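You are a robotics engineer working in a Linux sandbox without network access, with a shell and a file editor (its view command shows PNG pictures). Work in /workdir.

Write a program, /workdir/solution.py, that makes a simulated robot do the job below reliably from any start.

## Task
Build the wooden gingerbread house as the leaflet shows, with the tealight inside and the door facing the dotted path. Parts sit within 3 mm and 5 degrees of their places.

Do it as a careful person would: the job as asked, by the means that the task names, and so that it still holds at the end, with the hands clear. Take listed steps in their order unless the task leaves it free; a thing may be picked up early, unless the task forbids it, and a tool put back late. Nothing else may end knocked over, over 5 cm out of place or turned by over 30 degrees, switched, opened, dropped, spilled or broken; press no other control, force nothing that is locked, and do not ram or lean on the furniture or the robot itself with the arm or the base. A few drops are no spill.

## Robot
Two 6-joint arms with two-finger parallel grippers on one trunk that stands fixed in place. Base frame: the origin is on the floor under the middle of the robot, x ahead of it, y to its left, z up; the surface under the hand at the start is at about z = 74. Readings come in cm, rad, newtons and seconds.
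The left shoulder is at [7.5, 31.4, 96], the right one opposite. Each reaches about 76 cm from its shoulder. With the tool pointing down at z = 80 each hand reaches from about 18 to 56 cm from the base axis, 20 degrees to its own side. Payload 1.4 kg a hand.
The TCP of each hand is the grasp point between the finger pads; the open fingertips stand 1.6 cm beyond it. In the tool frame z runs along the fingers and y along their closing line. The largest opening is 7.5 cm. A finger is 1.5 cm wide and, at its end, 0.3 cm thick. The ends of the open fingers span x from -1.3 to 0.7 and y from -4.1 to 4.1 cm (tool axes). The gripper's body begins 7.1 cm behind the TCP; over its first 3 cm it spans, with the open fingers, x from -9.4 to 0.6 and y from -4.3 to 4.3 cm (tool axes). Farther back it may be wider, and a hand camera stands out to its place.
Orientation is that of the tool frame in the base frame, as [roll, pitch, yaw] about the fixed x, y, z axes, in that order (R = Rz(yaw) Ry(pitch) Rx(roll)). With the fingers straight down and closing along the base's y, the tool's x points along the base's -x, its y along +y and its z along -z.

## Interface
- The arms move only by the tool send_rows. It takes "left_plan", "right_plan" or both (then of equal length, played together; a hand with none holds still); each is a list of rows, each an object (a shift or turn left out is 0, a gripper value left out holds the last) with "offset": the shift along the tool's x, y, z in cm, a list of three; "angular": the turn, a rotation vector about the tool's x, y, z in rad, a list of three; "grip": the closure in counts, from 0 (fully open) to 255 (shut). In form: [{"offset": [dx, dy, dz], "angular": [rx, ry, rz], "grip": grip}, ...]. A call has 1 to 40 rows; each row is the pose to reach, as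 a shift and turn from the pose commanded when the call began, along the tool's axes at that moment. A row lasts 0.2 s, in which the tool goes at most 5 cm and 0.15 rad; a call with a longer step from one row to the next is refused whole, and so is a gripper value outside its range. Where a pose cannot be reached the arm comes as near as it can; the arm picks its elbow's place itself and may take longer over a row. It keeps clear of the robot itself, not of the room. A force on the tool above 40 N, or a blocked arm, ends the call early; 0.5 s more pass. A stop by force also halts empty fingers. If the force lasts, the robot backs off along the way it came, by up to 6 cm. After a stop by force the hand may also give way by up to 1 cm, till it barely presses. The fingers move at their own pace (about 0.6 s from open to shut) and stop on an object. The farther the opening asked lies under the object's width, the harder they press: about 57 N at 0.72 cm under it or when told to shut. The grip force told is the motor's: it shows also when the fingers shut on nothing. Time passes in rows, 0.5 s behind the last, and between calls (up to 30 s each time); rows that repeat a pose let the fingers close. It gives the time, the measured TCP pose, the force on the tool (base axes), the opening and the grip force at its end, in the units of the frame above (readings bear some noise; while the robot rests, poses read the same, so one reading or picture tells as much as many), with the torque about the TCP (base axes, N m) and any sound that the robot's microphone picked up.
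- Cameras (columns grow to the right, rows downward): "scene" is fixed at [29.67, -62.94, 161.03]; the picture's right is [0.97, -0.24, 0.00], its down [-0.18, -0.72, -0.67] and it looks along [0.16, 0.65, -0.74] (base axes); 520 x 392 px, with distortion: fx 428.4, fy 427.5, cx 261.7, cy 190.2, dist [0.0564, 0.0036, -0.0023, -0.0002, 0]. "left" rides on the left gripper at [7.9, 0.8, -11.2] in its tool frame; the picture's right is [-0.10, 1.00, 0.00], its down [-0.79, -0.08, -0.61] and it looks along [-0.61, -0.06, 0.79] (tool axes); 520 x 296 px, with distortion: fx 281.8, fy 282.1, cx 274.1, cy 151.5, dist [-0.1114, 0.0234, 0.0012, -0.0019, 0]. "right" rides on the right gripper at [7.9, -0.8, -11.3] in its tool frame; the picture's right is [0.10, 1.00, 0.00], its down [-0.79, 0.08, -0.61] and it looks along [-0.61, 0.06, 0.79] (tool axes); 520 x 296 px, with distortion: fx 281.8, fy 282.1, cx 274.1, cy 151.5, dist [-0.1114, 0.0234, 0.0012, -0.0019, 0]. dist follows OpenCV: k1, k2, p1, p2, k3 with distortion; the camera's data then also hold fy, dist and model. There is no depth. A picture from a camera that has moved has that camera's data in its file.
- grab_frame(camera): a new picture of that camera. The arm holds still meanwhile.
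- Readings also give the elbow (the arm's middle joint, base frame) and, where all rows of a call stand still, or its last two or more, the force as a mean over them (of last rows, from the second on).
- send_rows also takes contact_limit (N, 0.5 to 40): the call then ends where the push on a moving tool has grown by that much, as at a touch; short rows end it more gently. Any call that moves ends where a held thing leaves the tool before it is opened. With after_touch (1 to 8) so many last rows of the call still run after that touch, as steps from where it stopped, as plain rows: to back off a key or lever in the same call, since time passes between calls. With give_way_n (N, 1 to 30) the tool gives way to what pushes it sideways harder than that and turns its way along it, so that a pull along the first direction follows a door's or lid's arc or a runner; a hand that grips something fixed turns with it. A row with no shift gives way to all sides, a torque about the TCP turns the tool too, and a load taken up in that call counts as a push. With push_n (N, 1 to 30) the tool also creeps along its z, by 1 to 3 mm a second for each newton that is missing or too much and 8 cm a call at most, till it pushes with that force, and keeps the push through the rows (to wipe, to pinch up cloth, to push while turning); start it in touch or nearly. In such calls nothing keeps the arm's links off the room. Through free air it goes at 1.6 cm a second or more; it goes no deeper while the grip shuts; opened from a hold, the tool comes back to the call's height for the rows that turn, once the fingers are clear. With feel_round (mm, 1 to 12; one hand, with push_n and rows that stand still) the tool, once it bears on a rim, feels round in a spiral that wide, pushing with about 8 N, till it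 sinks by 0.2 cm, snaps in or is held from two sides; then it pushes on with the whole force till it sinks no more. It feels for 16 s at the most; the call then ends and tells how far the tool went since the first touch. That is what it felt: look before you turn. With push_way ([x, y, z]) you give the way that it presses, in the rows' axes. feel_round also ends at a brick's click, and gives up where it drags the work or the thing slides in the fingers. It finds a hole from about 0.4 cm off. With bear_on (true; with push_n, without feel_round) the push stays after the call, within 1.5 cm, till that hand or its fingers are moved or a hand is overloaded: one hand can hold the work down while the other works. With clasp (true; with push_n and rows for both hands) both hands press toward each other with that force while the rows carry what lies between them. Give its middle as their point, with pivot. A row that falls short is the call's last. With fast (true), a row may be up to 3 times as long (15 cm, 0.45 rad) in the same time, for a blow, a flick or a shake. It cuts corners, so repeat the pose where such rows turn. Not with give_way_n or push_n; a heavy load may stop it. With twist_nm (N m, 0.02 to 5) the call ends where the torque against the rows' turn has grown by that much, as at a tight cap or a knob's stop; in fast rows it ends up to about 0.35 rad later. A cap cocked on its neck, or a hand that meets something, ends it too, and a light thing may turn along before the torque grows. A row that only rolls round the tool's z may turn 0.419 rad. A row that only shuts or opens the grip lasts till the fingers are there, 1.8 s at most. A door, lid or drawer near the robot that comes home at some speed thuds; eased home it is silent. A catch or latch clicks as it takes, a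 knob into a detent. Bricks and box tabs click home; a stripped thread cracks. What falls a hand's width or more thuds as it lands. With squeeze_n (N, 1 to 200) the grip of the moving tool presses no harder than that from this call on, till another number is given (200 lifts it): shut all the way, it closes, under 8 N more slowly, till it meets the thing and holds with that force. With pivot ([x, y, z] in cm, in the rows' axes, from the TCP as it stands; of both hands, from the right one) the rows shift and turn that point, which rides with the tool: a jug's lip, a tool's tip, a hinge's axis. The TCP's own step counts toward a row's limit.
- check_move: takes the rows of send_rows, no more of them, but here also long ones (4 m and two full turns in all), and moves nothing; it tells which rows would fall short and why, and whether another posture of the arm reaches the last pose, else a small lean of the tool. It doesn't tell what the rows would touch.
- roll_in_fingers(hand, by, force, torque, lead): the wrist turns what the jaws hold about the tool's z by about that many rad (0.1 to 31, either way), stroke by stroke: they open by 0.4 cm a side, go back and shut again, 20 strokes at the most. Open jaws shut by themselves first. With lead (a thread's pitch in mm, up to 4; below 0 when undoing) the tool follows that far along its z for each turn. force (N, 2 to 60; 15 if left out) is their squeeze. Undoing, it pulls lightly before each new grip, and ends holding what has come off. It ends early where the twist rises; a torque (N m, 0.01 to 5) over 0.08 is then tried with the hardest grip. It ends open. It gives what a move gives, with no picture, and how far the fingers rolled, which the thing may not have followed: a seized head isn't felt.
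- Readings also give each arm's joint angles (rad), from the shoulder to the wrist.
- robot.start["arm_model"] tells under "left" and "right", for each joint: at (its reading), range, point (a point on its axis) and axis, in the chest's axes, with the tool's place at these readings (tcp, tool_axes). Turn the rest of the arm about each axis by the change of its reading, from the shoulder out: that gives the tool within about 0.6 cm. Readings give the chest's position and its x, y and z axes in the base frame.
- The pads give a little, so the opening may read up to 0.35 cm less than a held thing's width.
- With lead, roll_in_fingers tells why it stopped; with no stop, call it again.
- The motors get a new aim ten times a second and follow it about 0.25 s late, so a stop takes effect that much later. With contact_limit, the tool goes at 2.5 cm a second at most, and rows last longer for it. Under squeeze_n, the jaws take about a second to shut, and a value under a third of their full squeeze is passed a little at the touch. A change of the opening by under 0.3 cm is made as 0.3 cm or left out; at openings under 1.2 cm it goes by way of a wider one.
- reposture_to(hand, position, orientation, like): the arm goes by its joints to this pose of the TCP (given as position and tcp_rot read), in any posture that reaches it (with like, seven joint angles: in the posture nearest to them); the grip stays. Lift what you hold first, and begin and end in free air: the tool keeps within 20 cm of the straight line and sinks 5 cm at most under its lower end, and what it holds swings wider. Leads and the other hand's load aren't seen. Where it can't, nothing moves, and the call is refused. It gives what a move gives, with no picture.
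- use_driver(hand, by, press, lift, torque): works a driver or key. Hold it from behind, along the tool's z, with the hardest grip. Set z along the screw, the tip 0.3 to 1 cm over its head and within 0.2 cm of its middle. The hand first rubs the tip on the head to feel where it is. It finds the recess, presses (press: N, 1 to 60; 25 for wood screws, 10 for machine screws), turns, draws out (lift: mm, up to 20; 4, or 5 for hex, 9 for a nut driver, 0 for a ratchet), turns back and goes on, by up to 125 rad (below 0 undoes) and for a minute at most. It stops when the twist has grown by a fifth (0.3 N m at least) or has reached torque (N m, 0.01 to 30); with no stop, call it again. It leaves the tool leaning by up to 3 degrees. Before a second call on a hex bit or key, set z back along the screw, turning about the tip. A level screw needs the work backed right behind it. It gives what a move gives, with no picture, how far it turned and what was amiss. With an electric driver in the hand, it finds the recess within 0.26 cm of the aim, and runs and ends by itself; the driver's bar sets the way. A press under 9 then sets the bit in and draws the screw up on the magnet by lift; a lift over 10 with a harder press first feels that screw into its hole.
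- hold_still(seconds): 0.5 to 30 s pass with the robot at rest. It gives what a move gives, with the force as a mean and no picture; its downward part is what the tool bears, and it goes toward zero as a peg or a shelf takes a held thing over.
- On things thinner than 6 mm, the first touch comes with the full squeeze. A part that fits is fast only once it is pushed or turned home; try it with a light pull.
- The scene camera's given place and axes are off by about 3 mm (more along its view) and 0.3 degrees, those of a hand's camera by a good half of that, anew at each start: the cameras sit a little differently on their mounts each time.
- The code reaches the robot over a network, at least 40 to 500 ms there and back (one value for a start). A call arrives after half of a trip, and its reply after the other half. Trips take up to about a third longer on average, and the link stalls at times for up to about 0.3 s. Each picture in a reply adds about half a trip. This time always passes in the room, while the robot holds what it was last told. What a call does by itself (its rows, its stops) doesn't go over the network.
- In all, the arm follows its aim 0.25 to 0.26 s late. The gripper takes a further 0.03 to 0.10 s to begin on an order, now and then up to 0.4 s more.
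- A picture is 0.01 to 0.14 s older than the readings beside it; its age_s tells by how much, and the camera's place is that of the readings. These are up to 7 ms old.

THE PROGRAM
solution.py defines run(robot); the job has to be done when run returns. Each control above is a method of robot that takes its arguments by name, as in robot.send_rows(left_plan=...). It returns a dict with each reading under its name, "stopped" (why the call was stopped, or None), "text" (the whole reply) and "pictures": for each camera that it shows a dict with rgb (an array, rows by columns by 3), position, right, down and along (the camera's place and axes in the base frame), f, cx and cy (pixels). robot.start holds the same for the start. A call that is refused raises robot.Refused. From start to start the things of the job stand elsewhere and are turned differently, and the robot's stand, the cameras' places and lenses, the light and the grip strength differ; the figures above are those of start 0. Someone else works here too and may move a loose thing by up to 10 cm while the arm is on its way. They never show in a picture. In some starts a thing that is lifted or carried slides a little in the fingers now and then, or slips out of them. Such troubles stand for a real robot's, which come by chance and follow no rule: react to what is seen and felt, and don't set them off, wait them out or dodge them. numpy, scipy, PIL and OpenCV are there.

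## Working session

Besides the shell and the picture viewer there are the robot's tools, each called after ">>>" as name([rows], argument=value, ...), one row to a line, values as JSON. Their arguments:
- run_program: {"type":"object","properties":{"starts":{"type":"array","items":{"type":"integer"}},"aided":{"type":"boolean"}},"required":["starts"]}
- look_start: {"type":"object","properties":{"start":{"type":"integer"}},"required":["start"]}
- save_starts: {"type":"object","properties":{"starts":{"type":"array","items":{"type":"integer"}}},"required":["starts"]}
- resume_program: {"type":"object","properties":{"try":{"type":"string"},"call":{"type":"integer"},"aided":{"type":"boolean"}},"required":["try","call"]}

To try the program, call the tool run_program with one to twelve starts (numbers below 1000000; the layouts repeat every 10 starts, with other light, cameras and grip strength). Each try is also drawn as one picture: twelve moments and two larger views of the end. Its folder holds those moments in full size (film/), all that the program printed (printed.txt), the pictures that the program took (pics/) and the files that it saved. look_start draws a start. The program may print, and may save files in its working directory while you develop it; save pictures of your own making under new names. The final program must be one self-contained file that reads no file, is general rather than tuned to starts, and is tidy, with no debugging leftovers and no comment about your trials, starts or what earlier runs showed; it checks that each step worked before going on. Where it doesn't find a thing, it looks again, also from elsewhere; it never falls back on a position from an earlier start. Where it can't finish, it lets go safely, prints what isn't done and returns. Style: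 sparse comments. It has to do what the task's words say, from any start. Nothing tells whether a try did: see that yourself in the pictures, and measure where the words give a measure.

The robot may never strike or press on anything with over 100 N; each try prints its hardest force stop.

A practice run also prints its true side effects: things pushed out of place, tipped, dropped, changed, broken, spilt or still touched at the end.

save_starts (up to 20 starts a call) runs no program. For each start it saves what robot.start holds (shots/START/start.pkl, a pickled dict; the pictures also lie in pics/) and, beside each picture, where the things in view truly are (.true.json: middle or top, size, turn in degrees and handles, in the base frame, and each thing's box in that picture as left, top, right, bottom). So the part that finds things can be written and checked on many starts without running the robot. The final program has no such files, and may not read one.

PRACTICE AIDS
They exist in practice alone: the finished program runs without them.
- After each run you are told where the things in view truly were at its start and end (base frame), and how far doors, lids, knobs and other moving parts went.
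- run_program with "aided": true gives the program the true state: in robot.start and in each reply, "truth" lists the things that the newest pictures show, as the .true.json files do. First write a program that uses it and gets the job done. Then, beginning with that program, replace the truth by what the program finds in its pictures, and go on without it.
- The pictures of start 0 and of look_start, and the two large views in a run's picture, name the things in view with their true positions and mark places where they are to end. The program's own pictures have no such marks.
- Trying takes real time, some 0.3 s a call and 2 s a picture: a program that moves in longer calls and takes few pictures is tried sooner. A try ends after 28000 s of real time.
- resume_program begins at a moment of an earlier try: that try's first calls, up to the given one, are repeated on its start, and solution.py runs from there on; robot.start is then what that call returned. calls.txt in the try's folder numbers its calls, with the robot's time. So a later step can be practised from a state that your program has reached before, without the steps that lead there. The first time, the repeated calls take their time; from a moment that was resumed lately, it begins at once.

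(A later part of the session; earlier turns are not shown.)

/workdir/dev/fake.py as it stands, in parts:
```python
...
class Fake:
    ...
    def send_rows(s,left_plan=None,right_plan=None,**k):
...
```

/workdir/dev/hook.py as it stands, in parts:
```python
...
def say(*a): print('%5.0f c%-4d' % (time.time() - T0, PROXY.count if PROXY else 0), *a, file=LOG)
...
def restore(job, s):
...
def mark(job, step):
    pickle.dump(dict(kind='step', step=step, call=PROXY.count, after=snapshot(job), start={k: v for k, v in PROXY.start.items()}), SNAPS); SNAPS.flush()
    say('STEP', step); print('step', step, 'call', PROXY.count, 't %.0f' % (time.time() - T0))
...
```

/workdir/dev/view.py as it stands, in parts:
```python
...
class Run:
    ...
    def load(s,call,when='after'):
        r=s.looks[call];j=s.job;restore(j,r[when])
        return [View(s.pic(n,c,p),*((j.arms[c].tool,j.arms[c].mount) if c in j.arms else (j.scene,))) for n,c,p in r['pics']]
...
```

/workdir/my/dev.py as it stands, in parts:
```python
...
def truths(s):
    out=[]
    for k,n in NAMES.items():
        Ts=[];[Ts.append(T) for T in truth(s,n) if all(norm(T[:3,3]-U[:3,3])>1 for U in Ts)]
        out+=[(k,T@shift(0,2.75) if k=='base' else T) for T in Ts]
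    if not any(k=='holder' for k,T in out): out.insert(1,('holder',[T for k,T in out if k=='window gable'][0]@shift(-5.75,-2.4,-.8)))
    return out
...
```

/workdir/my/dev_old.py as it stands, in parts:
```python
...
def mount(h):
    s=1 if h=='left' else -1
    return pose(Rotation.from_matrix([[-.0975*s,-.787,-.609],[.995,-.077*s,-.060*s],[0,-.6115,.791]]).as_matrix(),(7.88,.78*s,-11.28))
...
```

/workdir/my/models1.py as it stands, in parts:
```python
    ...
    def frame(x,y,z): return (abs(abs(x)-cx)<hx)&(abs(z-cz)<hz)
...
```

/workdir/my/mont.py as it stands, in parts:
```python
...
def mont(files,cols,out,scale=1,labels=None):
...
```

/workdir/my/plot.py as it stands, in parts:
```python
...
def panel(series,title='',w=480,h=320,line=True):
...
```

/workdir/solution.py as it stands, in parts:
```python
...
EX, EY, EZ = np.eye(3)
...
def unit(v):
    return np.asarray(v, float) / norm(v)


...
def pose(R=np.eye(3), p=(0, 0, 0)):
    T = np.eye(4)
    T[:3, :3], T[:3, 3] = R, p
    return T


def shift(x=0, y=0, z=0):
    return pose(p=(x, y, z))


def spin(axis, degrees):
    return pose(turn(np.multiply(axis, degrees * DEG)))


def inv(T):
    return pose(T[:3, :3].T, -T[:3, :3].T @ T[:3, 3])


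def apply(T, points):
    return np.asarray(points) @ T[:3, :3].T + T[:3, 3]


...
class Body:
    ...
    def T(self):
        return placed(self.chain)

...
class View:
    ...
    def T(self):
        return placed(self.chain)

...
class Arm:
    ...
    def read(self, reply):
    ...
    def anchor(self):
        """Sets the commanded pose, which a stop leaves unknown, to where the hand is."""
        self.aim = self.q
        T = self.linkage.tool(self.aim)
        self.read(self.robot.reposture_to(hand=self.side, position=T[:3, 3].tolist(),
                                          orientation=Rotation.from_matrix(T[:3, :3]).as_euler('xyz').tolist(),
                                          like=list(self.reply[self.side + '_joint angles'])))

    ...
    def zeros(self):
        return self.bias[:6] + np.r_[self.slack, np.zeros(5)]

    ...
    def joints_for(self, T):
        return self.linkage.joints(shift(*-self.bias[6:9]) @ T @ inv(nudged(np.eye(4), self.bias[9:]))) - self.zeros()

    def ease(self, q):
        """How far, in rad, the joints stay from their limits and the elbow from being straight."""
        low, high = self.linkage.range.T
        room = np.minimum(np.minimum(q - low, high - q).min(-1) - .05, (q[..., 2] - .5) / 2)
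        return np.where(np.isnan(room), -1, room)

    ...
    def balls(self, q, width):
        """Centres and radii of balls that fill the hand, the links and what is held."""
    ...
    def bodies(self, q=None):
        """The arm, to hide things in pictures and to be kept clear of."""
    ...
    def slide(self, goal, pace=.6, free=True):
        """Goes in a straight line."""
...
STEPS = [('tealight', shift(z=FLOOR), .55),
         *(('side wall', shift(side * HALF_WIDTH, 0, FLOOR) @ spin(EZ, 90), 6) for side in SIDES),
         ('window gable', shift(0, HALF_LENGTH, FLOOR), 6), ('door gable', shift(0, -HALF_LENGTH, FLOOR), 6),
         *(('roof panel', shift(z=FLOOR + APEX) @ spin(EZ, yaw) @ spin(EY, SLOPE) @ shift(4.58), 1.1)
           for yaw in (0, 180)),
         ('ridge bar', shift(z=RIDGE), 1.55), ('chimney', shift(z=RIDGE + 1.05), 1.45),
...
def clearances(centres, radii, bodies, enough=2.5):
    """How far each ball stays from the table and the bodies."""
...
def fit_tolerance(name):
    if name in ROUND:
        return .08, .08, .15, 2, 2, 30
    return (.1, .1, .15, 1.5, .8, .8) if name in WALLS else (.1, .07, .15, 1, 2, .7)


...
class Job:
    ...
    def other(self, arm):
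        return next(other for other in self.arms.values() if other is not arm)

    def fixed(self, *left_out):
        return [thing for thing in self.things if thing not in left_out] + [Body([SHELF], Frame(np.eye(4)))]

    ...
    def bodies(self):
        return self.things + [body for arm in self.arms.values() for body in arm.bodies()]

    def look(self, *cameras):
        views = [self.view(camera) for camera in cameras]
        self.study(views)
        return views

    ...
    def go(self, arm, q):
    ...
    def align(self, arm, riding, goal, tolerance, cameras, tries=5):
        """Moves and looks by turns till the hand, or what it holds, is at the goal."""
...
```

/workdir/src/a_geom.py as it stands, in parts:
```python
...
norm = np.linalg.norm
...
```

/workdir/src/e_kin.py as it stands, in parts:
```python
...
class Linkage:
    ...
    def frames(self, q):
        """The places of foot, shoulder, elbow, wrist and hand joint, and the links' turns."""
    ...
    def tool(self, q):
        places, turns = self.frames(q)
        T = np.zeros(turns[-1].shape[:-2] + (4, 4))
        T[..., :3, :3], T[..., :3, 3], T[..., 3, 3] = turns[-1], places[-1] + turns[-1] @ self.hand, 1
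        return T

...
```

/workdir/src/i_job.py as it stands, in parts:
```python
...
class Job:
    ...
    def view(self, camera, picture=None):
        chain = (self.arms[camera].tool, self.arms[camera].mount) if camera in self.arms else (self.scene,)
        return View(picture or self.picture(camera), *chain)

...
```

View /workdir/runs/013_start7/film.png

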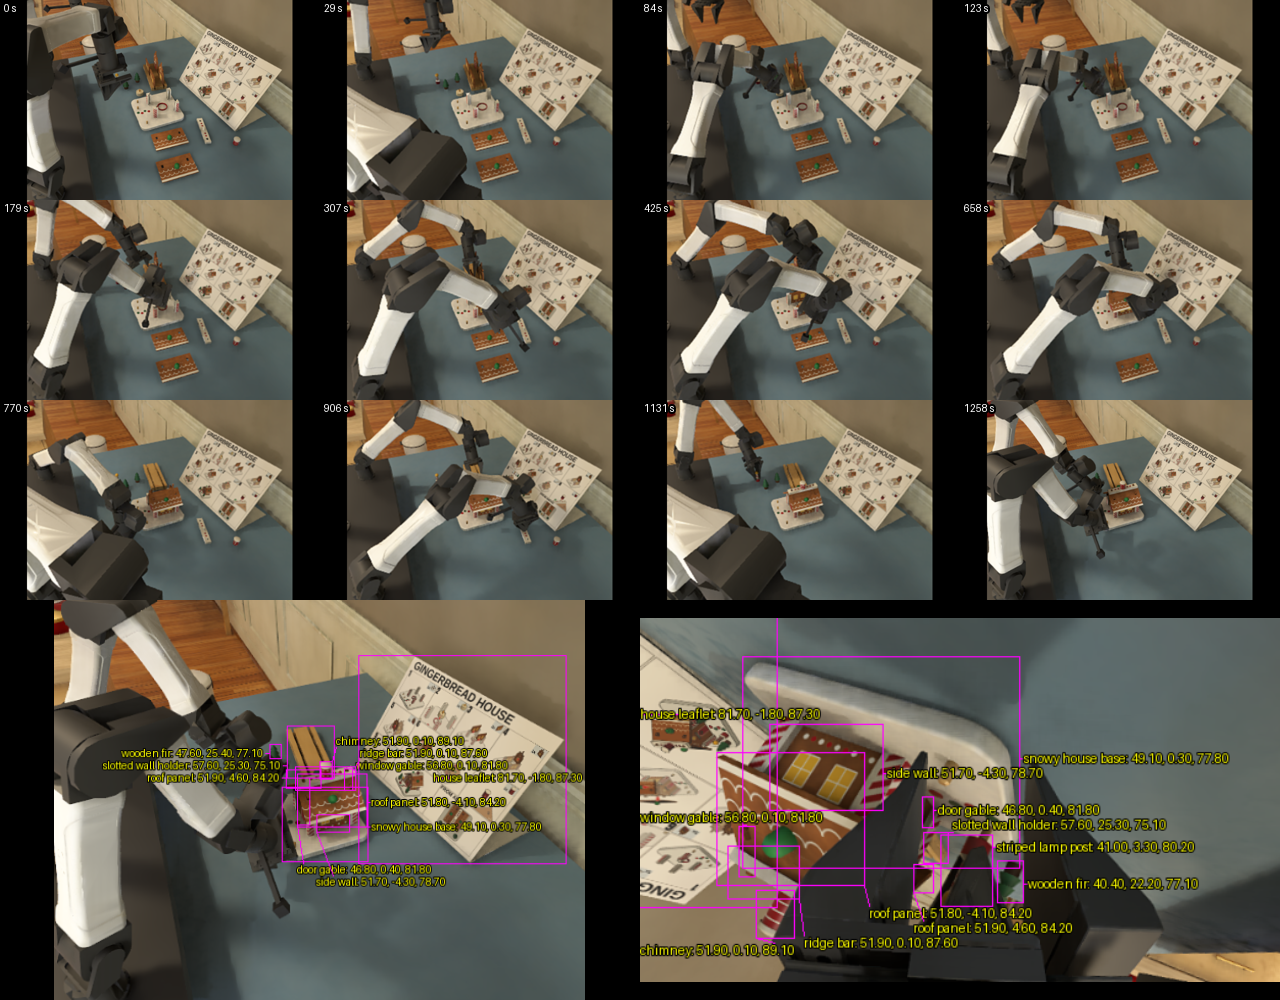

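```bash
cd /workdir; export OMP_NUM_THREADS=1 OPENBLAS_NUM_THREADS=1; sed -n '/c486 /,/c506 /p' runs/013_start7/log.txt | cut -c1-260; python dev/view.py 013 489,492,530 k=3 crop=800
```

```text
  657 c486    look left+right baseb:498/598 holdh:68/135 sidew:244/293 sidew:81/125 doorg:61/136 roofp:295/335 roofp:89/155 ridgb:12/42 chimc:75/81 firf:45/47 lampp:60/316 | l[0.07 0.05 0.02 -0.1 0.0 -0.1] r[-0.01 -0.03 -0.02 0.1 -0.0 0.0] | base [0.05 -0.04 |
  657 c486      part [-0.19 0.04 1.65 -0.1 0.4 -0.4]
  657 c486      off [-0.19 0.04 0.05 -0.1 0.4 -0.4] 
  657 c486        (read) [-0.19 0.04 0.05 -0.1 0.4 -0.4] 
  659 c487        (read) [-0.04 -0.04 0.06 -0.7 -0.7 1.0] ok
  661 c489    look left+right baseb:516/599 holdh:57/130 sidew:259/290 sidew:80/126 doorg:67/134 roofp:293/326 roofp:77/141 chimc:76/83 firf:49/52 lampp:62/320 | l[0.02 0.00 0.01 -0.1 -0.0 0.1] r[-0.02 -0.03 -0.03 0.1 -0.0 -0.0] | base [0.01 -0.01 | held[-0.02
  661 c489      part [-0.06 -0.03 1.65 -0.7 -0.6 1.0]
  661 c489      off [-0.06 -0.03 0.05 -0.7 -0.6 1.0] ok
  663 c490      slide [-0.68 0.07 -0.87 0.1 0.3 -1.3] -> [-0.49 0.16 -0.41 -0.3 -0.3 0.3] F [-2.8, 2.1, 5.0]
  665 c492    look left+right baseb:470/582 holdh:52/130 sidew:240/289 sidew:90/121 doorg:77/154 roofp:284/311 roofp:92/155 ridgb:11/41 chimc:76/84 firf:44/47 lampp:66/301 | l[0.03 -0.09 0.00 -0.0 0.0 0.2] r[-0.05 -0.06 -0.01 0.1 -0.1 -0.0] | base [-0.05 0.04 
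  665 c492      part [0.02 0.08 1.18 0.4 0.4 -0.2]
  667 c493      slide [0.27 -0.01 0.32 0.0 0.0 0.0] -> [0.35 0.02 0.07 -0.0 0.5 0.0] F [1.0, -0.4, -1.0]
  669 c495    look left+right baseb:497/599 holdh:52/128 sidew:255/295 sidew:77/118 doorg:78/156 roofp:284/306 roofp:77/141 ridgb:15/44 chimc:73/79 firf:41/44 lampp:71/303 | l[0.04 -0.04 0.02 -0.0 0.0 0.1] r[-0.04 -0.05 -0.01 0.1 -0.0 -0.0] | base [0.01 -0.01 
  669 c495      part [-0.12 -0.12 1.27 -0.1 0.8 -0.2]
  669 c495        (read) [-0.12 -0.12 -0.33 -0.1 0.8 -0.2] 
  671 c496        (read) [-0.02 -0.04 -0.13 -0.0 0.4 0.1] 
  672 c497        (read) [-0.02 -0.04 -0.13 -0.0 0.4 0.1] 
  675 c500    look left+right baseb:503/604 holdh:57/128 sidew:255/288 sidew:82/126 doorg:69/148 roofp:290/327 roofp:90/149 ridgb:13/42 chimc:73/82 firf:49/52 lampp:64/310 | l[0.05 -0.01 0.02 -0.0 0.0 -0.0] r[-0.04 -0.04 -0.03 0.1 -0.1 -0.0] | base [0.03 -0.02
  675 c500      part [0.01 -0.03 1.53 0.1 0.3 0.2]
  675 c500      off [0.01 -0.03 -0.07 0.1 0.3 0.2] ok
  677 c501      slide [-0.62 -0.03 -0.76 -0.4 0.1 0.1] -> [-0.42 -0.14 -0.40 0.3 -0.0 0.4] F [-0.5, 0.5, 5.2]
  679 c503    look left+right baseb:489/591 holdh:55/122 sidew:242/283 sidew:89/135 doorg:77/156 roofp:289/316 roofp:103/159 ridgb:11/41 chimc:69/78 firf:43/46 lampp:72/310 | l[-0.06 0.09 -0.03 -0.1 -0.1 -0.1] r[-0.01 0.01 -0.05 0.1 -0.1 0.0] | base [0.08 -0.0
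  679 c503      part [0.03 0.13 1.21 0.1 0.1 -0.4]
  682 c504      slide [0.25 -0.00 0.30 0.0 0.0 0.0] -> [0.15 0.08 0.06 -0.0 0.4 -0.1] F [1.4, -1.8, -0.8]
  684 c506    look left+right baseb:501/589 holdh:61/127 sidew:259/289 sidew:83/123 doorg:75/143 roofp:285/315 roofp:90/148 ridgb:15/45 chimc:70/77 firf:43/45 lampp:69/319 | l[0.06 0.00 0.02 -0.0 0.1 0.1] r[-0.01 -0.04 -0.03 0.1 -0.1 -0.0] | base [-0.02 0.03 |
```

View /tmp/v.png

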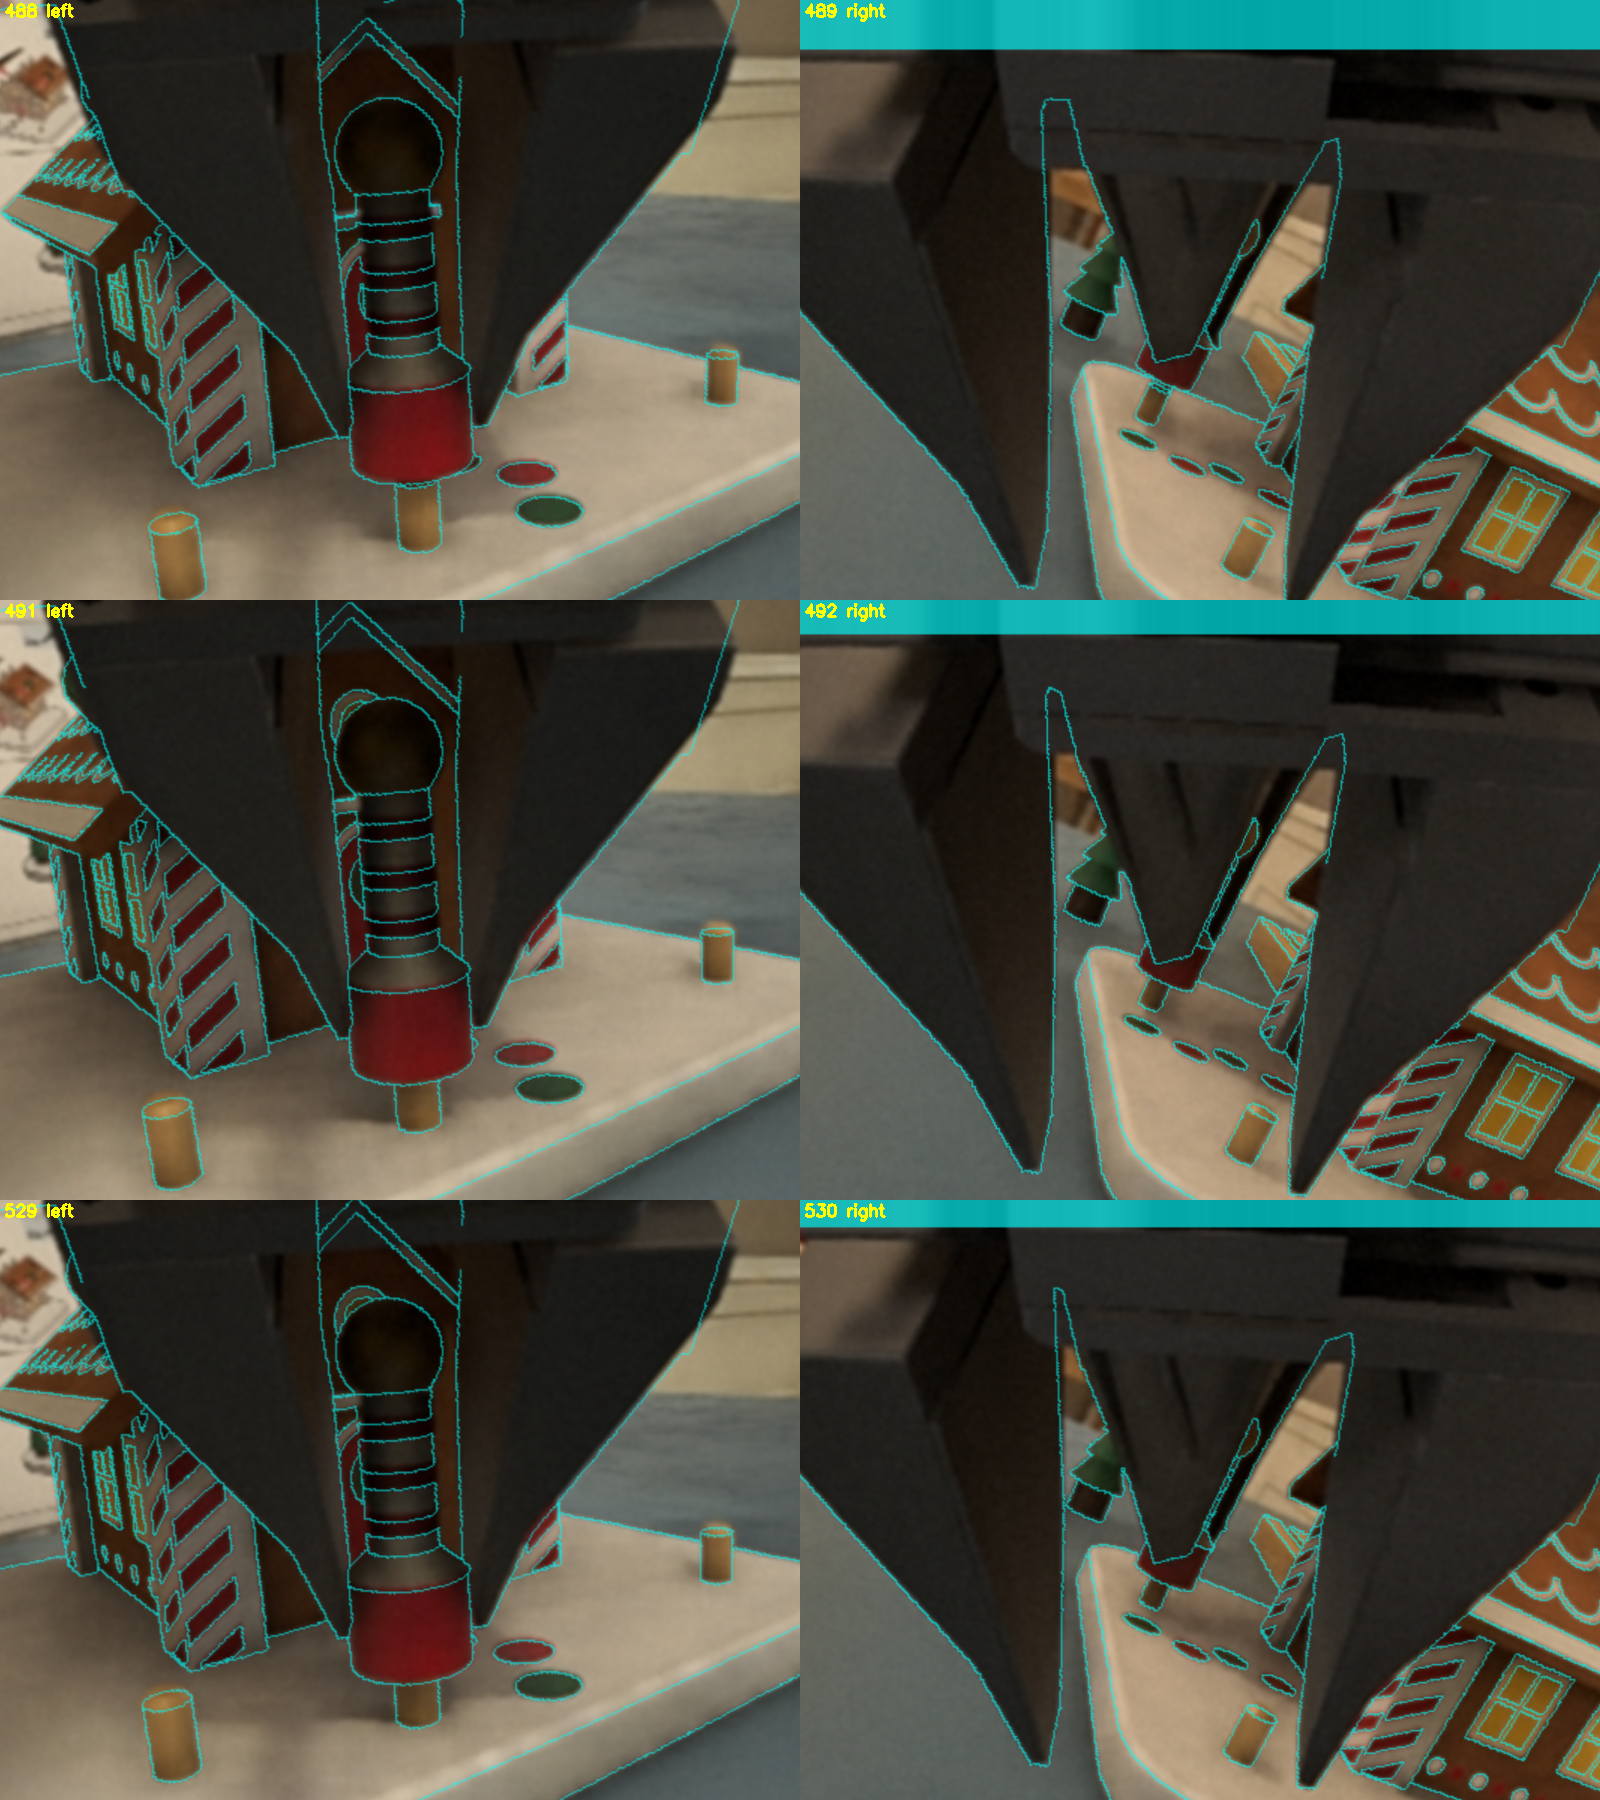

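```bash
cd /workdir; cat >> dev/hook.py <<'EOF'
def resumed(robot):
    import base64
    d = pickle.loads(base64.b64decode(RESUME)); start = d['start']
    for p in start['pictures'].values(): p['rgb'] = np.zeros(p['rgb'], np.uint8)
    class Still:
        def reposture_to(s, **k): return start
    still = Still(); still.start = start; robot.start = start
    job = Job(still); job.robot = robot; robot.count = d['call']
    for a in job.arms.values(): a.robot = robot
    restore(job, d['after']); mark(job, -1)
    return job
EOF
cat > dev/build.py <<'EOF'
"""build.py [experiment.py [RUN CALL]]"""
import sys,glob,pickle,base64
src=''.join(open(f).read() for f in sorted(glob.glob('/workdir/src/*.py')))
if len(sys.argv)>1:
    src+=open('/workdir/dev/hook.py').read()+open('/workdir/dev/truths.py').read()+open(sys.argv[1]).read()
if len(sys.argv)>2:
    recs=[]
    with open(glob.glob(f'/workdir/runs/{sys.argv[2]}*')[0]+'/snaps.pkl','rb') as f:
        try:
            while 1:recs.append(pickle.load(f))
        except EOFError:pass
    start=[r for r in recs if 'start' in r][0]['start'];start.pop('truth',0)
    for p in start['pictures'].values():p['rgb']=p['rgb'].shape
    r=[r for r in recs if r['call']==int(sys.argv[3]) and 'after' in r][-1]
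    src+='RESUME=%r\n'%base64.b64encode(pickle.dumps(dict(start=start,after=r['after'],call=r['call'])))
compile(src,'s','exec')
open('/workdir/solution.py','w').write(src)
EOF
cat > dev/e2.py <<'EOF'
def underside(job,arm):
    w=job.other(arm);part=arm.held
    arm.slide(shift(z=3)@arm.T)
    job.go(w,w.joints_for(shift(-3,-3,15)@w.T))
    cam=w.T@w.mount.T;spot=apply(cam,(0,-1.5,19))
    best=[]
    for mix in (0,.3,.6):
        z=unit(-unit(cam[:3,3]-spot)+mix*EZ);x=unit(np.cross(EY,z))
        for a in range(0,360,15):
            q=arm.joints_for(pose(np.c_[x,np.cross(z,x),z],spot)@spin(EZ,a)@inv(part.frame.T))
            if arm.ease(q)>.05 and clearances(*arm.balls(q,arm.width),job.fixed(part)+w.bodies()).min()>.8: best.append((mix,-arm.ease(q),tuple(q)))
    say('underside',len(best),min(best)[:2])
    job.go(arm,np.array(min(best)[2]));job.look(w.side)
def feel(job,arm,seat,mm,n):
    way=(arm.T[:3,:3].T@-seat[:3,2]).tolist()
    r=job.robot.send_rows(**{arm.side+'_plan':[{}]*3},push_n=n,feel_round=mm,push_way=way)
    say('FEEL',r['text'].replace('\n',' | ')[:1500]);arm.read(r)
def experiment(robot):
    job=resumed(robot);arm=job.arms['left'];part=arm.held;name,place,depth=STEPS[9]
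    seat=lambda h=0:job.seat(name,place)@shift(z=h)
    q0,q1=arm.q,job.arms['right'].q
    underside(job,arm)
    job.go(arm,arm.joints_for(seat(3)@inv(part.frame.T)));job.go(job.arms['right'],q1)
    cams=('left','right');job.look(*cams)
    job.align(arm,part,lambda:seat(1.6),fit_tolerance(name),cams)
    arm.slide(seat(.9)@inv(part.T)@arm.T,pace=.4,free=False);job.look(*cams);seat()
    feel(job,arm,seat(),3,12);job.look(*cams);seat()
    arm.anchor();job.look(*cams);seat()
EOF
python dev/build.py dev/e2.py 013 489
```

```text
(no output)
```

>>> resume_program(try="013_start7", call=489, aided=true)

```text
start 7: the program ran to its end; ended at 1240 s after 27 calls; force stops 0; side effects: house lamp is still touched; picture: runs/014_start7/film.png
truly, at the start (base frame, cm): snowy house base middle [49.0, 0.3, 77.8], turned -91.0 degrees; door gable middle [60.8, 30.7, 81.0], turned -98.0 degrees; window gable middle [59.2, 19.3, 81.0], turned -98.0 degrees; side wall middle [56.0, 31.4, 77.9], turned -98.0 degrees; side wall middle [54.5, 19.9, 77.9], turned -98.0 degrees; roof panel middle [47.8, -17.0, 75.2], turned -95.0 degrees; roof panel middle [44.9, -29.8, 75.2], turned -95.0 degrees; ridge bar middle [63.0, -18.6, 75.2], turned -14.0 degrees; chimney middle [71.7, -29.1, 75.6], turned -73.0 degrees; battery tealight middle [45.5, 14.9, 75.8], turned -112.0 degrees; wooden fir middle [40.4, 22.2, 77.1], turned -53.0 degrees; wooden fir middle [47.6, 25.4, 77.1], turned -65.0 degrees; striped lamp post middle [37.5, 28.2, 77.1], turned -89.0 degrees
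truly, at the end (base frame, cm): snowy house base middle [49.1, 0.3, 77.8], turned -91.0 degrees; door gable middle [46.9, 0.4, 81.8], turned -91.0 degrees; window gable middle [56.9, 0.1, 81.8], turned -91.0 degrees; side wall middle [51.7, -4.3, 78.7], turned 179.0 degrees; side wall middle [51.9, 4.7, 78.7], turned -1.0 degrees; roof panel middle [51.8, -4.1, 84.2], turned -92.0 degrees; roof panel middle [51.9, 4.6, 84.2], turned 88.0 degrees; ridge bar middle [51.9, 0.1, 87.6], turned 88.0 degrees; chimney middle [51.9, 0.1, 89.1], turned -92.0 degrees; wooden fir middle [40.4, 22.2, 77.1], turned -53.0 degrees; wooden fir middle [47.6, 25.4, 77.1], turned -65.0 degrees; striped lamp post middle [41.0, 3.3, 78.7], turned -46.0 degrees; slotted wall holder middle [57.6, 25.3, 75.1], turned -98.0 degrees; house leaflet middle [81.7, -1.8, 87.3], turned -82.0 degrees
step -1 call 489 t 385
calls 516 t 434
```

```bash
cd /workdir; export OMP_NUM_THREADS=1 OPENBLAS_NUM_THREADS=1; grep -v "read)" runs/014_start7/log.txt | cut -c1-1700 | sed 's/look.*| \([lr]\[\)/look \1/'; ls runs/014_start7/pics/*.png | head -30 | xargs -n1 basename | tr '\n' ' '
```

```text
  385 c489  STEP -1
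  386 c490      slide [1.92 0.02 2.30 0.0 0.0 0.0] -> [0.27 0.04 0.10 0.0 0.4 0.1] F [0.2, 1.1, -1.5]
  388 c491    travel right 1 to [ 34.13 -15.52  93.58] qerr [ -8 -10   7  -7  -3   1]
  388 c491  underside 14 (0.3, np.float64(-0.23056773908234202))
  392 c492    travel left 2 to [36.17 -8.45 91.02] qerr [3 2 2 3 2 3]
  394 c493    look r[0.06 0.02 -0.00 0.2 0.1 0.0] | base [-0.13 0.07 | held[-0.01 0.05 -0.01 -0.2 0.1 -0.0]
  394 c493      part [14.30 -4.42 15.08 -58.0 -75.5 27.6]
  398 c494    travel left 2 to [39.99  3.81 80.64] qerr [ 4  2 -1  3 -6 -4]
  400 c495    travel right 1 to [ 36.89 -12.57  78.19] qerr [5 4 2 5 7 0]
  402 c497    look l[0.14 -0.05 0.06 -0.2 0.0 0.2] r[-0.02 -0.02 0.05 0.0 0.1 -0.2] | base [0.08 0.01  | held[0.03 -0.05 0.01 -0.0 -0.0 0.0]
  402 c497      part [-0.06 -0.22 2.79 -0.2 0.2 -0.3]
  403 c498      slide [-0.62 -0.04 -1.04 0.2 0.3 0.3] -> [-0.12 -0.02 0.02 -0.1 0.1 0.0] F [1.3, -1.3, -0.7]
  408 c503    look l[0.08 0.08 0.02 -0.2 0.1 0.0] r[0.01 -0.02 -0.03 0.1 -0.0 -0.0] | base [0.07 -0.04 | held[-0.01 -0.00 -0.00 -0.1 0.1 -0.0]
  408 c503      part [-0.11 0.12 1.61 -0.2 0.3 0.2]
  408 c503      off [-0.11 0.12 0.01 -0.2 0.3 0.2] 
  413 c507    look l[0.02 0.00 0.01 -0.1 0.0 -0.0] r[-0.01 -0.02 -0.02 0.1 -0.0 0.0] | base [-0.00 -0.0 | held[0.00 -0.00 0.01 -0.2 0.1 0.0]
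  413 c507      part [0.05 0.02 1.62 -0.2 0.7 -1.9]
  413 c507      off [0.05 0.02 0.02 -0.2 0.7 -1.9] ok
  415 c508      slide [-0.52 -0.02 -0.51 0.9 0.5 1.8] -> [-0.19 0.17 -0.16 -0.1 -0.1 0.2] F [-2.7, 1.0, 2.0]
  417 c510    look l[-0.06 -0.14 -0.02 0.1 -0.1 0.2] r[-0.07 -0.03 0.01 0.1 -0.0 -0.1] | base [-0.10 0.04 | held[-0.01 -0.01 0.02 0.1 0.0 -0.0]
  417 c510      part [0.10 0.03 1.23 0.4 0.2 -0.2]
  428 c511  STOP send_rows stopped in row 3 (left hand): it sank and bears again, or is held from two sides; the commanded pose is now the measured one []
  428 c511  FEEL time_s: 1235.8 | left_position: [40.55, 3.84, 77.09] | left_tcp_rot: [3.119, 0.714, 2.588] | left_force: [-1.7, 1.8, 3.2] | left_mean force: [-4.92, 4.33, 10.99] | left_torque: [-0.21, -0.08, -0.04] | left_width: 2.04 | left_gripper_force: 57.8 | left_joint angles: [0.679, 0.559, 0.0, 2.183, -0.309, 1.676, 0.096] | left_elbow: [18.5, 20.0, 118.39] | right_position: [37.14, -12.28, 78.04] | right_tcp_rot: [-2.757, 0.588, -1.623] | right_force: [-0.6, 0.5, 0.0] | right_mean force: [0.47, 0.44, -1.08] | right_torque: [-0.04, -0.02, 0.0] | right_width: 4.2 | right_gripper_force: 0.0 | right_joint angles: [0.49, 0.335, 0.0, 2.515, -0.358, 1.319, -0.827] | right_elbow: [15.4, -25.01, 120.92] | left joints allow a turn about the tool's z of: [2.094, -1.92] | the left tool went since the first touch: [-0.01, 0.03, -1.23] | chest position: [-0.02, 0.01, 96.0] | chest axes: [[1.0, 0.0, 0.0002], [0.0, 1.0, -0.0001], [-0.0002, 0.0001, 1.0]] | stopped in row 3 (left hand): it sank and bears again, or is held from two sides; the commanded pose is now the measured one
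  430 c513    look l[0.06 0.04 0.00 -0.1 0.0 -0.0] r[-0.03 -0.03 -0.03 0.1 -0.1 -0.0] | base [0.11 -0.01 | held[0.02 -0.01 0.04 -0.2 0.3 -0.0]
  430 c513      part [0.02 0.09 0.05 2.5 0.4 0.7]
  434 c516    look l[0.02 0.00 -0.00 -0.0 -0.0 0.0] r[-0.01 -0.02 -0.02 0.1 -0.0 -0.0] | base [-0.00 0.00 | held[-0.00 -0.01 -0.00 -0.1 0.3 -0.0]
  434 c516      part [0.00 0.09 0.05 2.4 0.7 0.7]
547_right.png 551_right.png 555_left.png 556_right.png 561_left.png 562_right.png 565_left.png 566_right.png 568_left.png 569_right.png 571_left.png 572_right.png 574_left.png 575_right.png 
```

```bash
cd /workdir; python -c "
import cv2
a=cv2.imread('runs/014_start7/pics/551_right.png')[::-1,::-1]
b=cv2.resize(a,None,fx=2,fy=2,interpolation=cv2.INTER_CUBIC)
c=cv2.resize(a[100:220,190:320],None,fx=4.93,fy=4.93,interpolation=cv2.INTER_CUBIC)
c=(255*(c/255.)**.6).astype('uint8')
import numpy as np
cv2.imwrite('/tmp/v.png',np.hstack([b,cv2.resize(c,(640,592))]))"
```

```text
(no output)
```

View /tmp/v.png

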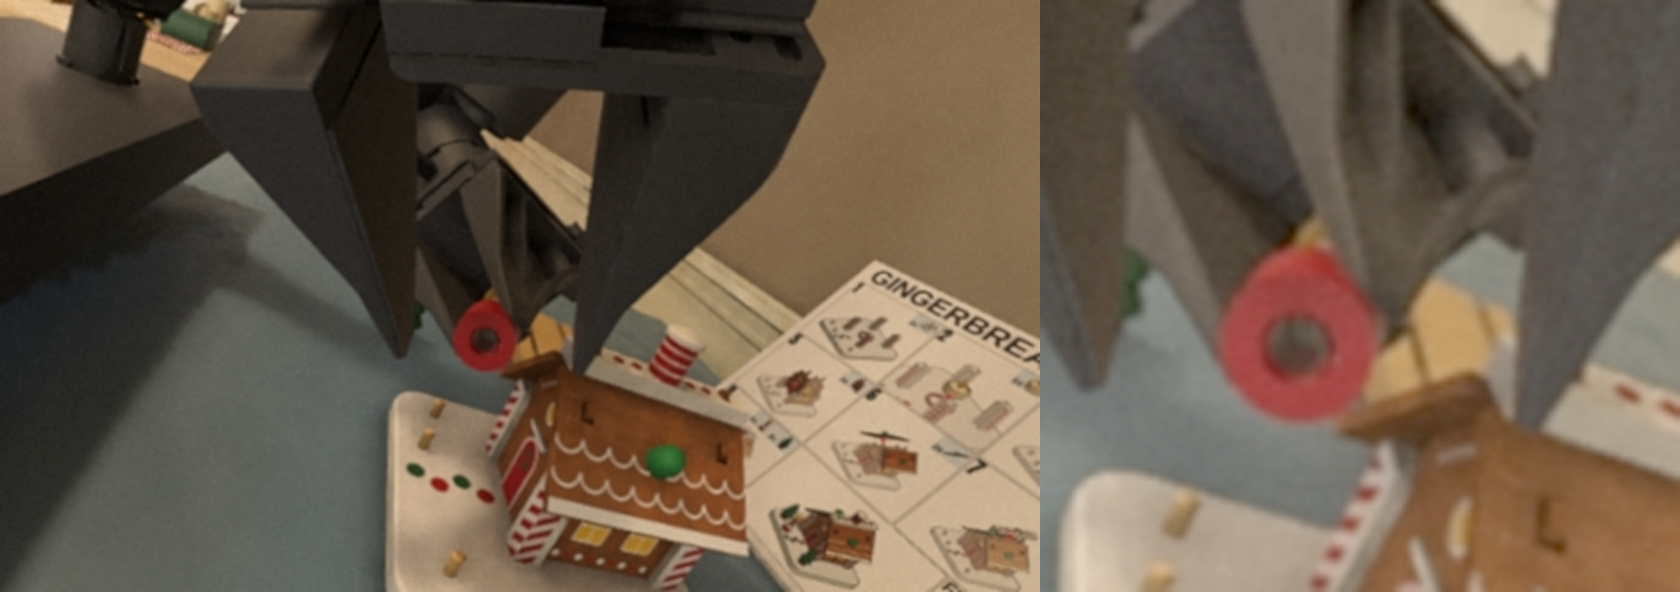

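```bash
cd /workdir; export OMP_NUM_THREADS=1 OPENBLAS_NUM_THREADS=1; cat > /tmp/a.py <<'EOF'
exec(open('/workdir/dev/view.py').read().split("if __name__")[0])
R=Run('013');M=[r for r in R.recs if r['kind']=='move' and r['free']]
print(len(M));ims=[]
for side in('left','right'):
  L=R.job.arms[side].linkage
  for j in range(6):
    rows=[]
    for m in M:
        if m['side']!=side: continue
        P=np.vstack([m['q0'],m['path']]);st=np.diff(P,axis=0);w=np.sign(st[-1,j])*(abs(st[:,j]).sum()>.001)
        goal=P[-1,j]+(abs(w)*m['slack']+w*.003 if j==0 else 0)
        aim=goal+m['sag'][j]+w*m['drag'][j]
        pl=L.frames(m['q1'])[0];reach=norm((L.tool(m['q1'])[:2,3]+pl[4][:2])/2-L.foot[:2])
        rows.append((w,P[-1,j]-P[0,j],aim-m['q1'][j],m['q1'][j]-goal,reach,m['call'],m['q1'][3]+m['q1'][2]+m['q1'][1]))
    A=np.array(rows);S=[]
    for w in(1,-1):
        for small in (1,0):
            k=(A[:,0]==w)&((abs(A[:,1])<.03)==small);S.append((A[k,4],1000*A[k,2]))
    ims.append(panel(S,f'{side} j{j+1} lag vs reach',400,300,False))
    k0=A[:,0]==0;k1=(A[:,0]!=0)&(abs(A[:,1])<.03);k2=abs(A[:,1])>=.03
    print(side,j+1,'still',k0.sum(),(1000*A[k0,3].std()).round(1),'small',k1.sum(),(1000*np.sqrt((A[k1,3]**2).mean())).round(1),'big',k2.sum(),(1000*np.sqrt((A[k2,3]**2).mean())).round(1))
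mont(ims,4,'/tmp/v.png')
EOF
python /tmp/a.py
```

```text
212
left 1 still 73 1.0 small 13 1.0 big 28 1.3
left 2 still 33 0.6 small 49 4.0 big 31 6.3
left 3 still 69 1.4 small 7 8.3 big 37 9.3
left 4 still 42 1.1 small 33 5.5 big 38 7.0
left 5 still 43 2.4 small 52 4.5 big 19 7.5
left 6 still 33 1.6 small 53 2.9 big 27 5.0
right 1 still 57 1.0 small 21 1.3 big 24 5.8
right 2 still 36 0.5 small 26 3.3 big 37 6.7
right 3 still 56 0.7 small 9 7.2 big 34 5.7
right 4 still 45 1.0 small 17 4.5 big 37 6.9
right 5 still 35 2.2 small 49 4.2 big 18 7.7
right 6 still 28 2.5 small 48 3.4 big 26 10.5
```

View /tmp/v.png

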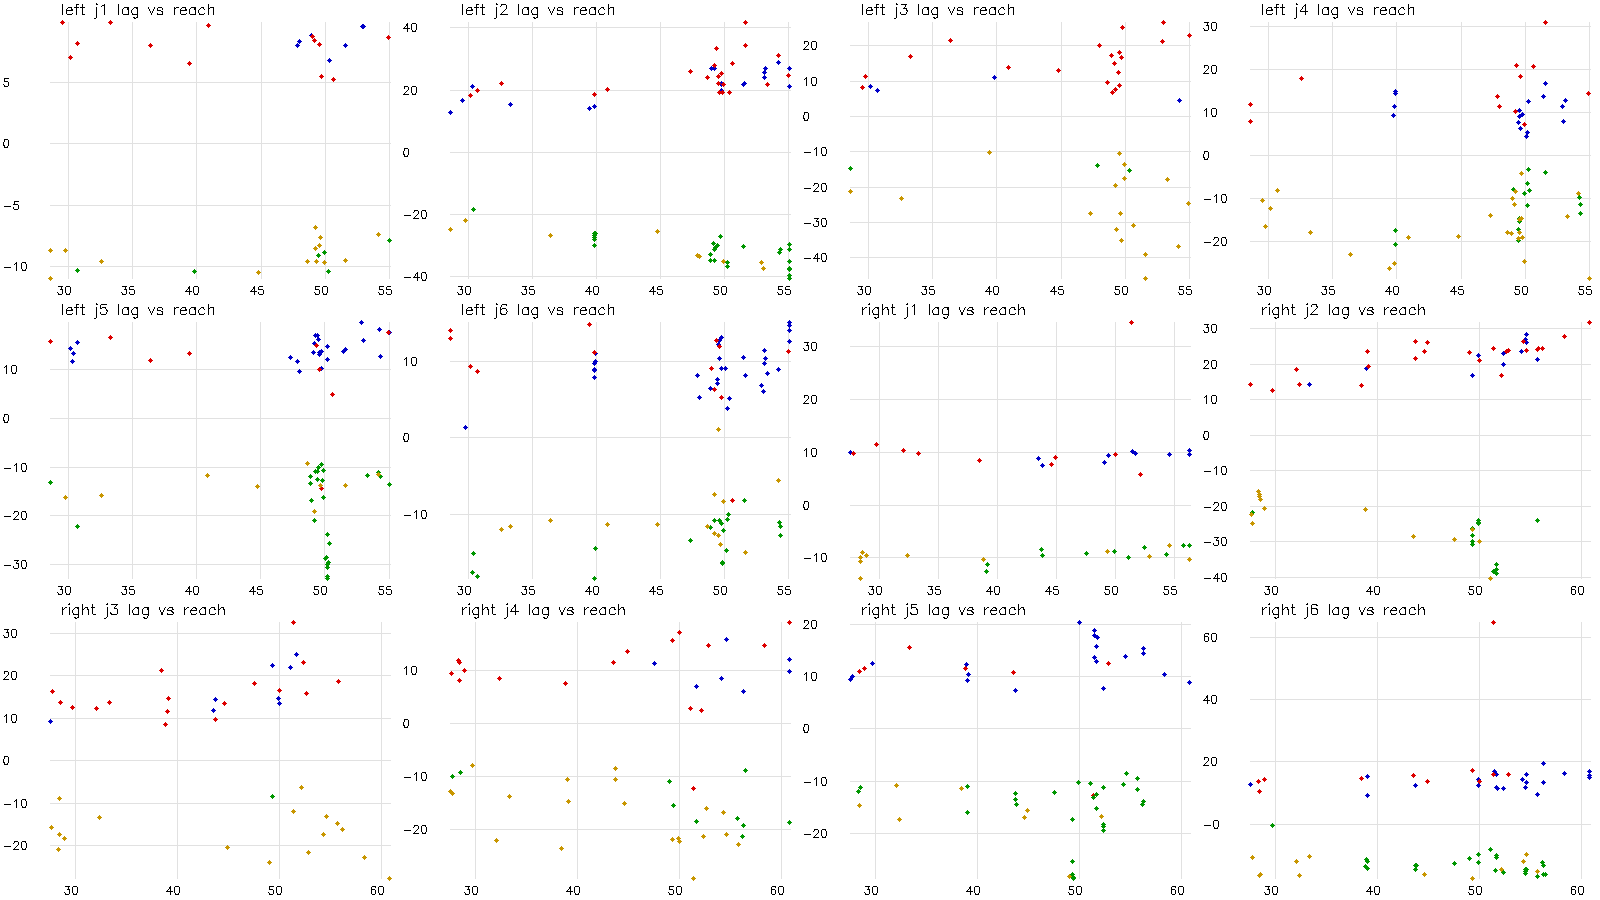

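```bash
cd /workdir; export OMP_NUM_THREADS=1 OPENBLAS_NUM_THREADS=1; cat > /tmp/a.py <<'EOF'
exec(open('/workdir/dev/view.py').read().split("if __name__")[0])
def loads(L,q):
    def height(q):
        pl,tn=L.frames(q);T=L.tool(q)
        return .8*pl[2][...,2]*1.5+ .9*pl[3][...,2]+.5*pl[4][...,2]+1.*(T[...,:3,3]+T[...,:3,:3]@np.array([-3.5,0,-10]))[...,2]
    return (height(q+1e-4*np.eye(6))-height(q))/1e-4/10
ims=[]
Rs=[Run('013')]
for side in('left','right'):
  for j in range(1,6):
    rows=[]
    for R in Rs:
      L=R.job.arms[side].linkage
      for m in R.recs:
        if m['kind']!='move' or not m['free'] or m['side']!=side: continue
        P=np.vstack([m['q0'],m['path']]);st=np.diff(P,axis=0);w=np.sign(st[-1,j])*(abs(st[:,j]).sum()>.001)
        if w==0: continue
        goal=P[-1,j];aim=goal+m['sag'][j]+w*m['drag'][j]
        if m['q1'][j]==m['q0'][j]: continue
        rows.append((w,P[-1,j]-P[0,j],1000*(aim-m['q1'][j]),loads(L,m['q1'])[j],m['call'],st[-1,j]*1000))
    A=np.array(rows);w,d,y,t,c,v=A.T
    X=np.c_[w*0+1,t,w,w*abs(t)]
    for _ in range(4):
        wt=1/(1+((y-X@b)/6)**2) if _ else w*0+1
        b=np.linalg.solve(X.T@(X*wt[:,None])+1e-2*np.eye(4),X.T@(y*wt))
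    r=y-X@b
    print(side,j+1,len(y),'b',b,'rms',r.std().round(1),'mad',(1.48*np.median(abs(r))).round(1),'t range',t.min().round(1),t.max().round(1),'outl',c[abs(r)>12].astype(int))
    ims.append(panel([(t[(w==s)&((abs(d)<.03)==k)],y[(w==s)&((abs(d)<.03)==k)]) for s in(1,-1) for k in(1,0)],f'{side} j{j+1} lag vs load',360,260,False))
    ims.append(panel([(c[(w==s)&((abs(d)<.03)==k)],r[(w==s)&((abs(d)<.03)==k)]) for s in(1,-1) for k in(1,0)],f'{side} j{j+1} resid vs call',360,260,False))
mont(ims,4,'/tmp/v.png')
EOF
python /tmp/a.py
```

```text
left 2 70 b [-1.91  0.18 10.14  1.32] rms 4.0 mad 3.7 t range -14.6 -7.0 outl [261]
left 3 43 b [ 16.5    3.12 -19.23   6.04] rms 7.6 mad 7.4 t range -7.0 -3.7 outl [ 72  88 207 261 330]
left 4 69 b [0.09 3.04 9.76 6.35] rms 5.2 mad 4.6 t range -1.1 0.2 outl [207 261]
left 5 68 b [ 0.   13.74 11.33 16.67] rms 4.5 mad 2.7 t range -0.5 0.3 outl [330]
left 6 74 b [ -1.4   -4.43  10.89 -21.58] rms 3.9 mad 2.7 t range -0.0 0.0 outl [123 425]
right 2 54 b [0.3  0.38 3.67 1.78] rms 3.4 mad 2.6 t range -16.1 -6.8 outl []
right 3 43 b [-6.92 -1.12  5.89  1.77] rms 5.0 mad 5.6 t range -7.0 -3.7 outl [428]
right 4 52 b [-0.82  3.75 10.28  5.84] rms 5.1 mad 3.5 t range -1.2 0.2 outl [424]
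right 5 61 b [-0.57  9.81 10.05 16.46] rms 4.6 mad 2.9 t range -0.5 0.3 outl [424]
right 6 70 b [ 0.38 -4.95 13.79  5.9 ] rms 6.6 mad 2.7 t range -0.0 0.0 outl [ 13 424]
```

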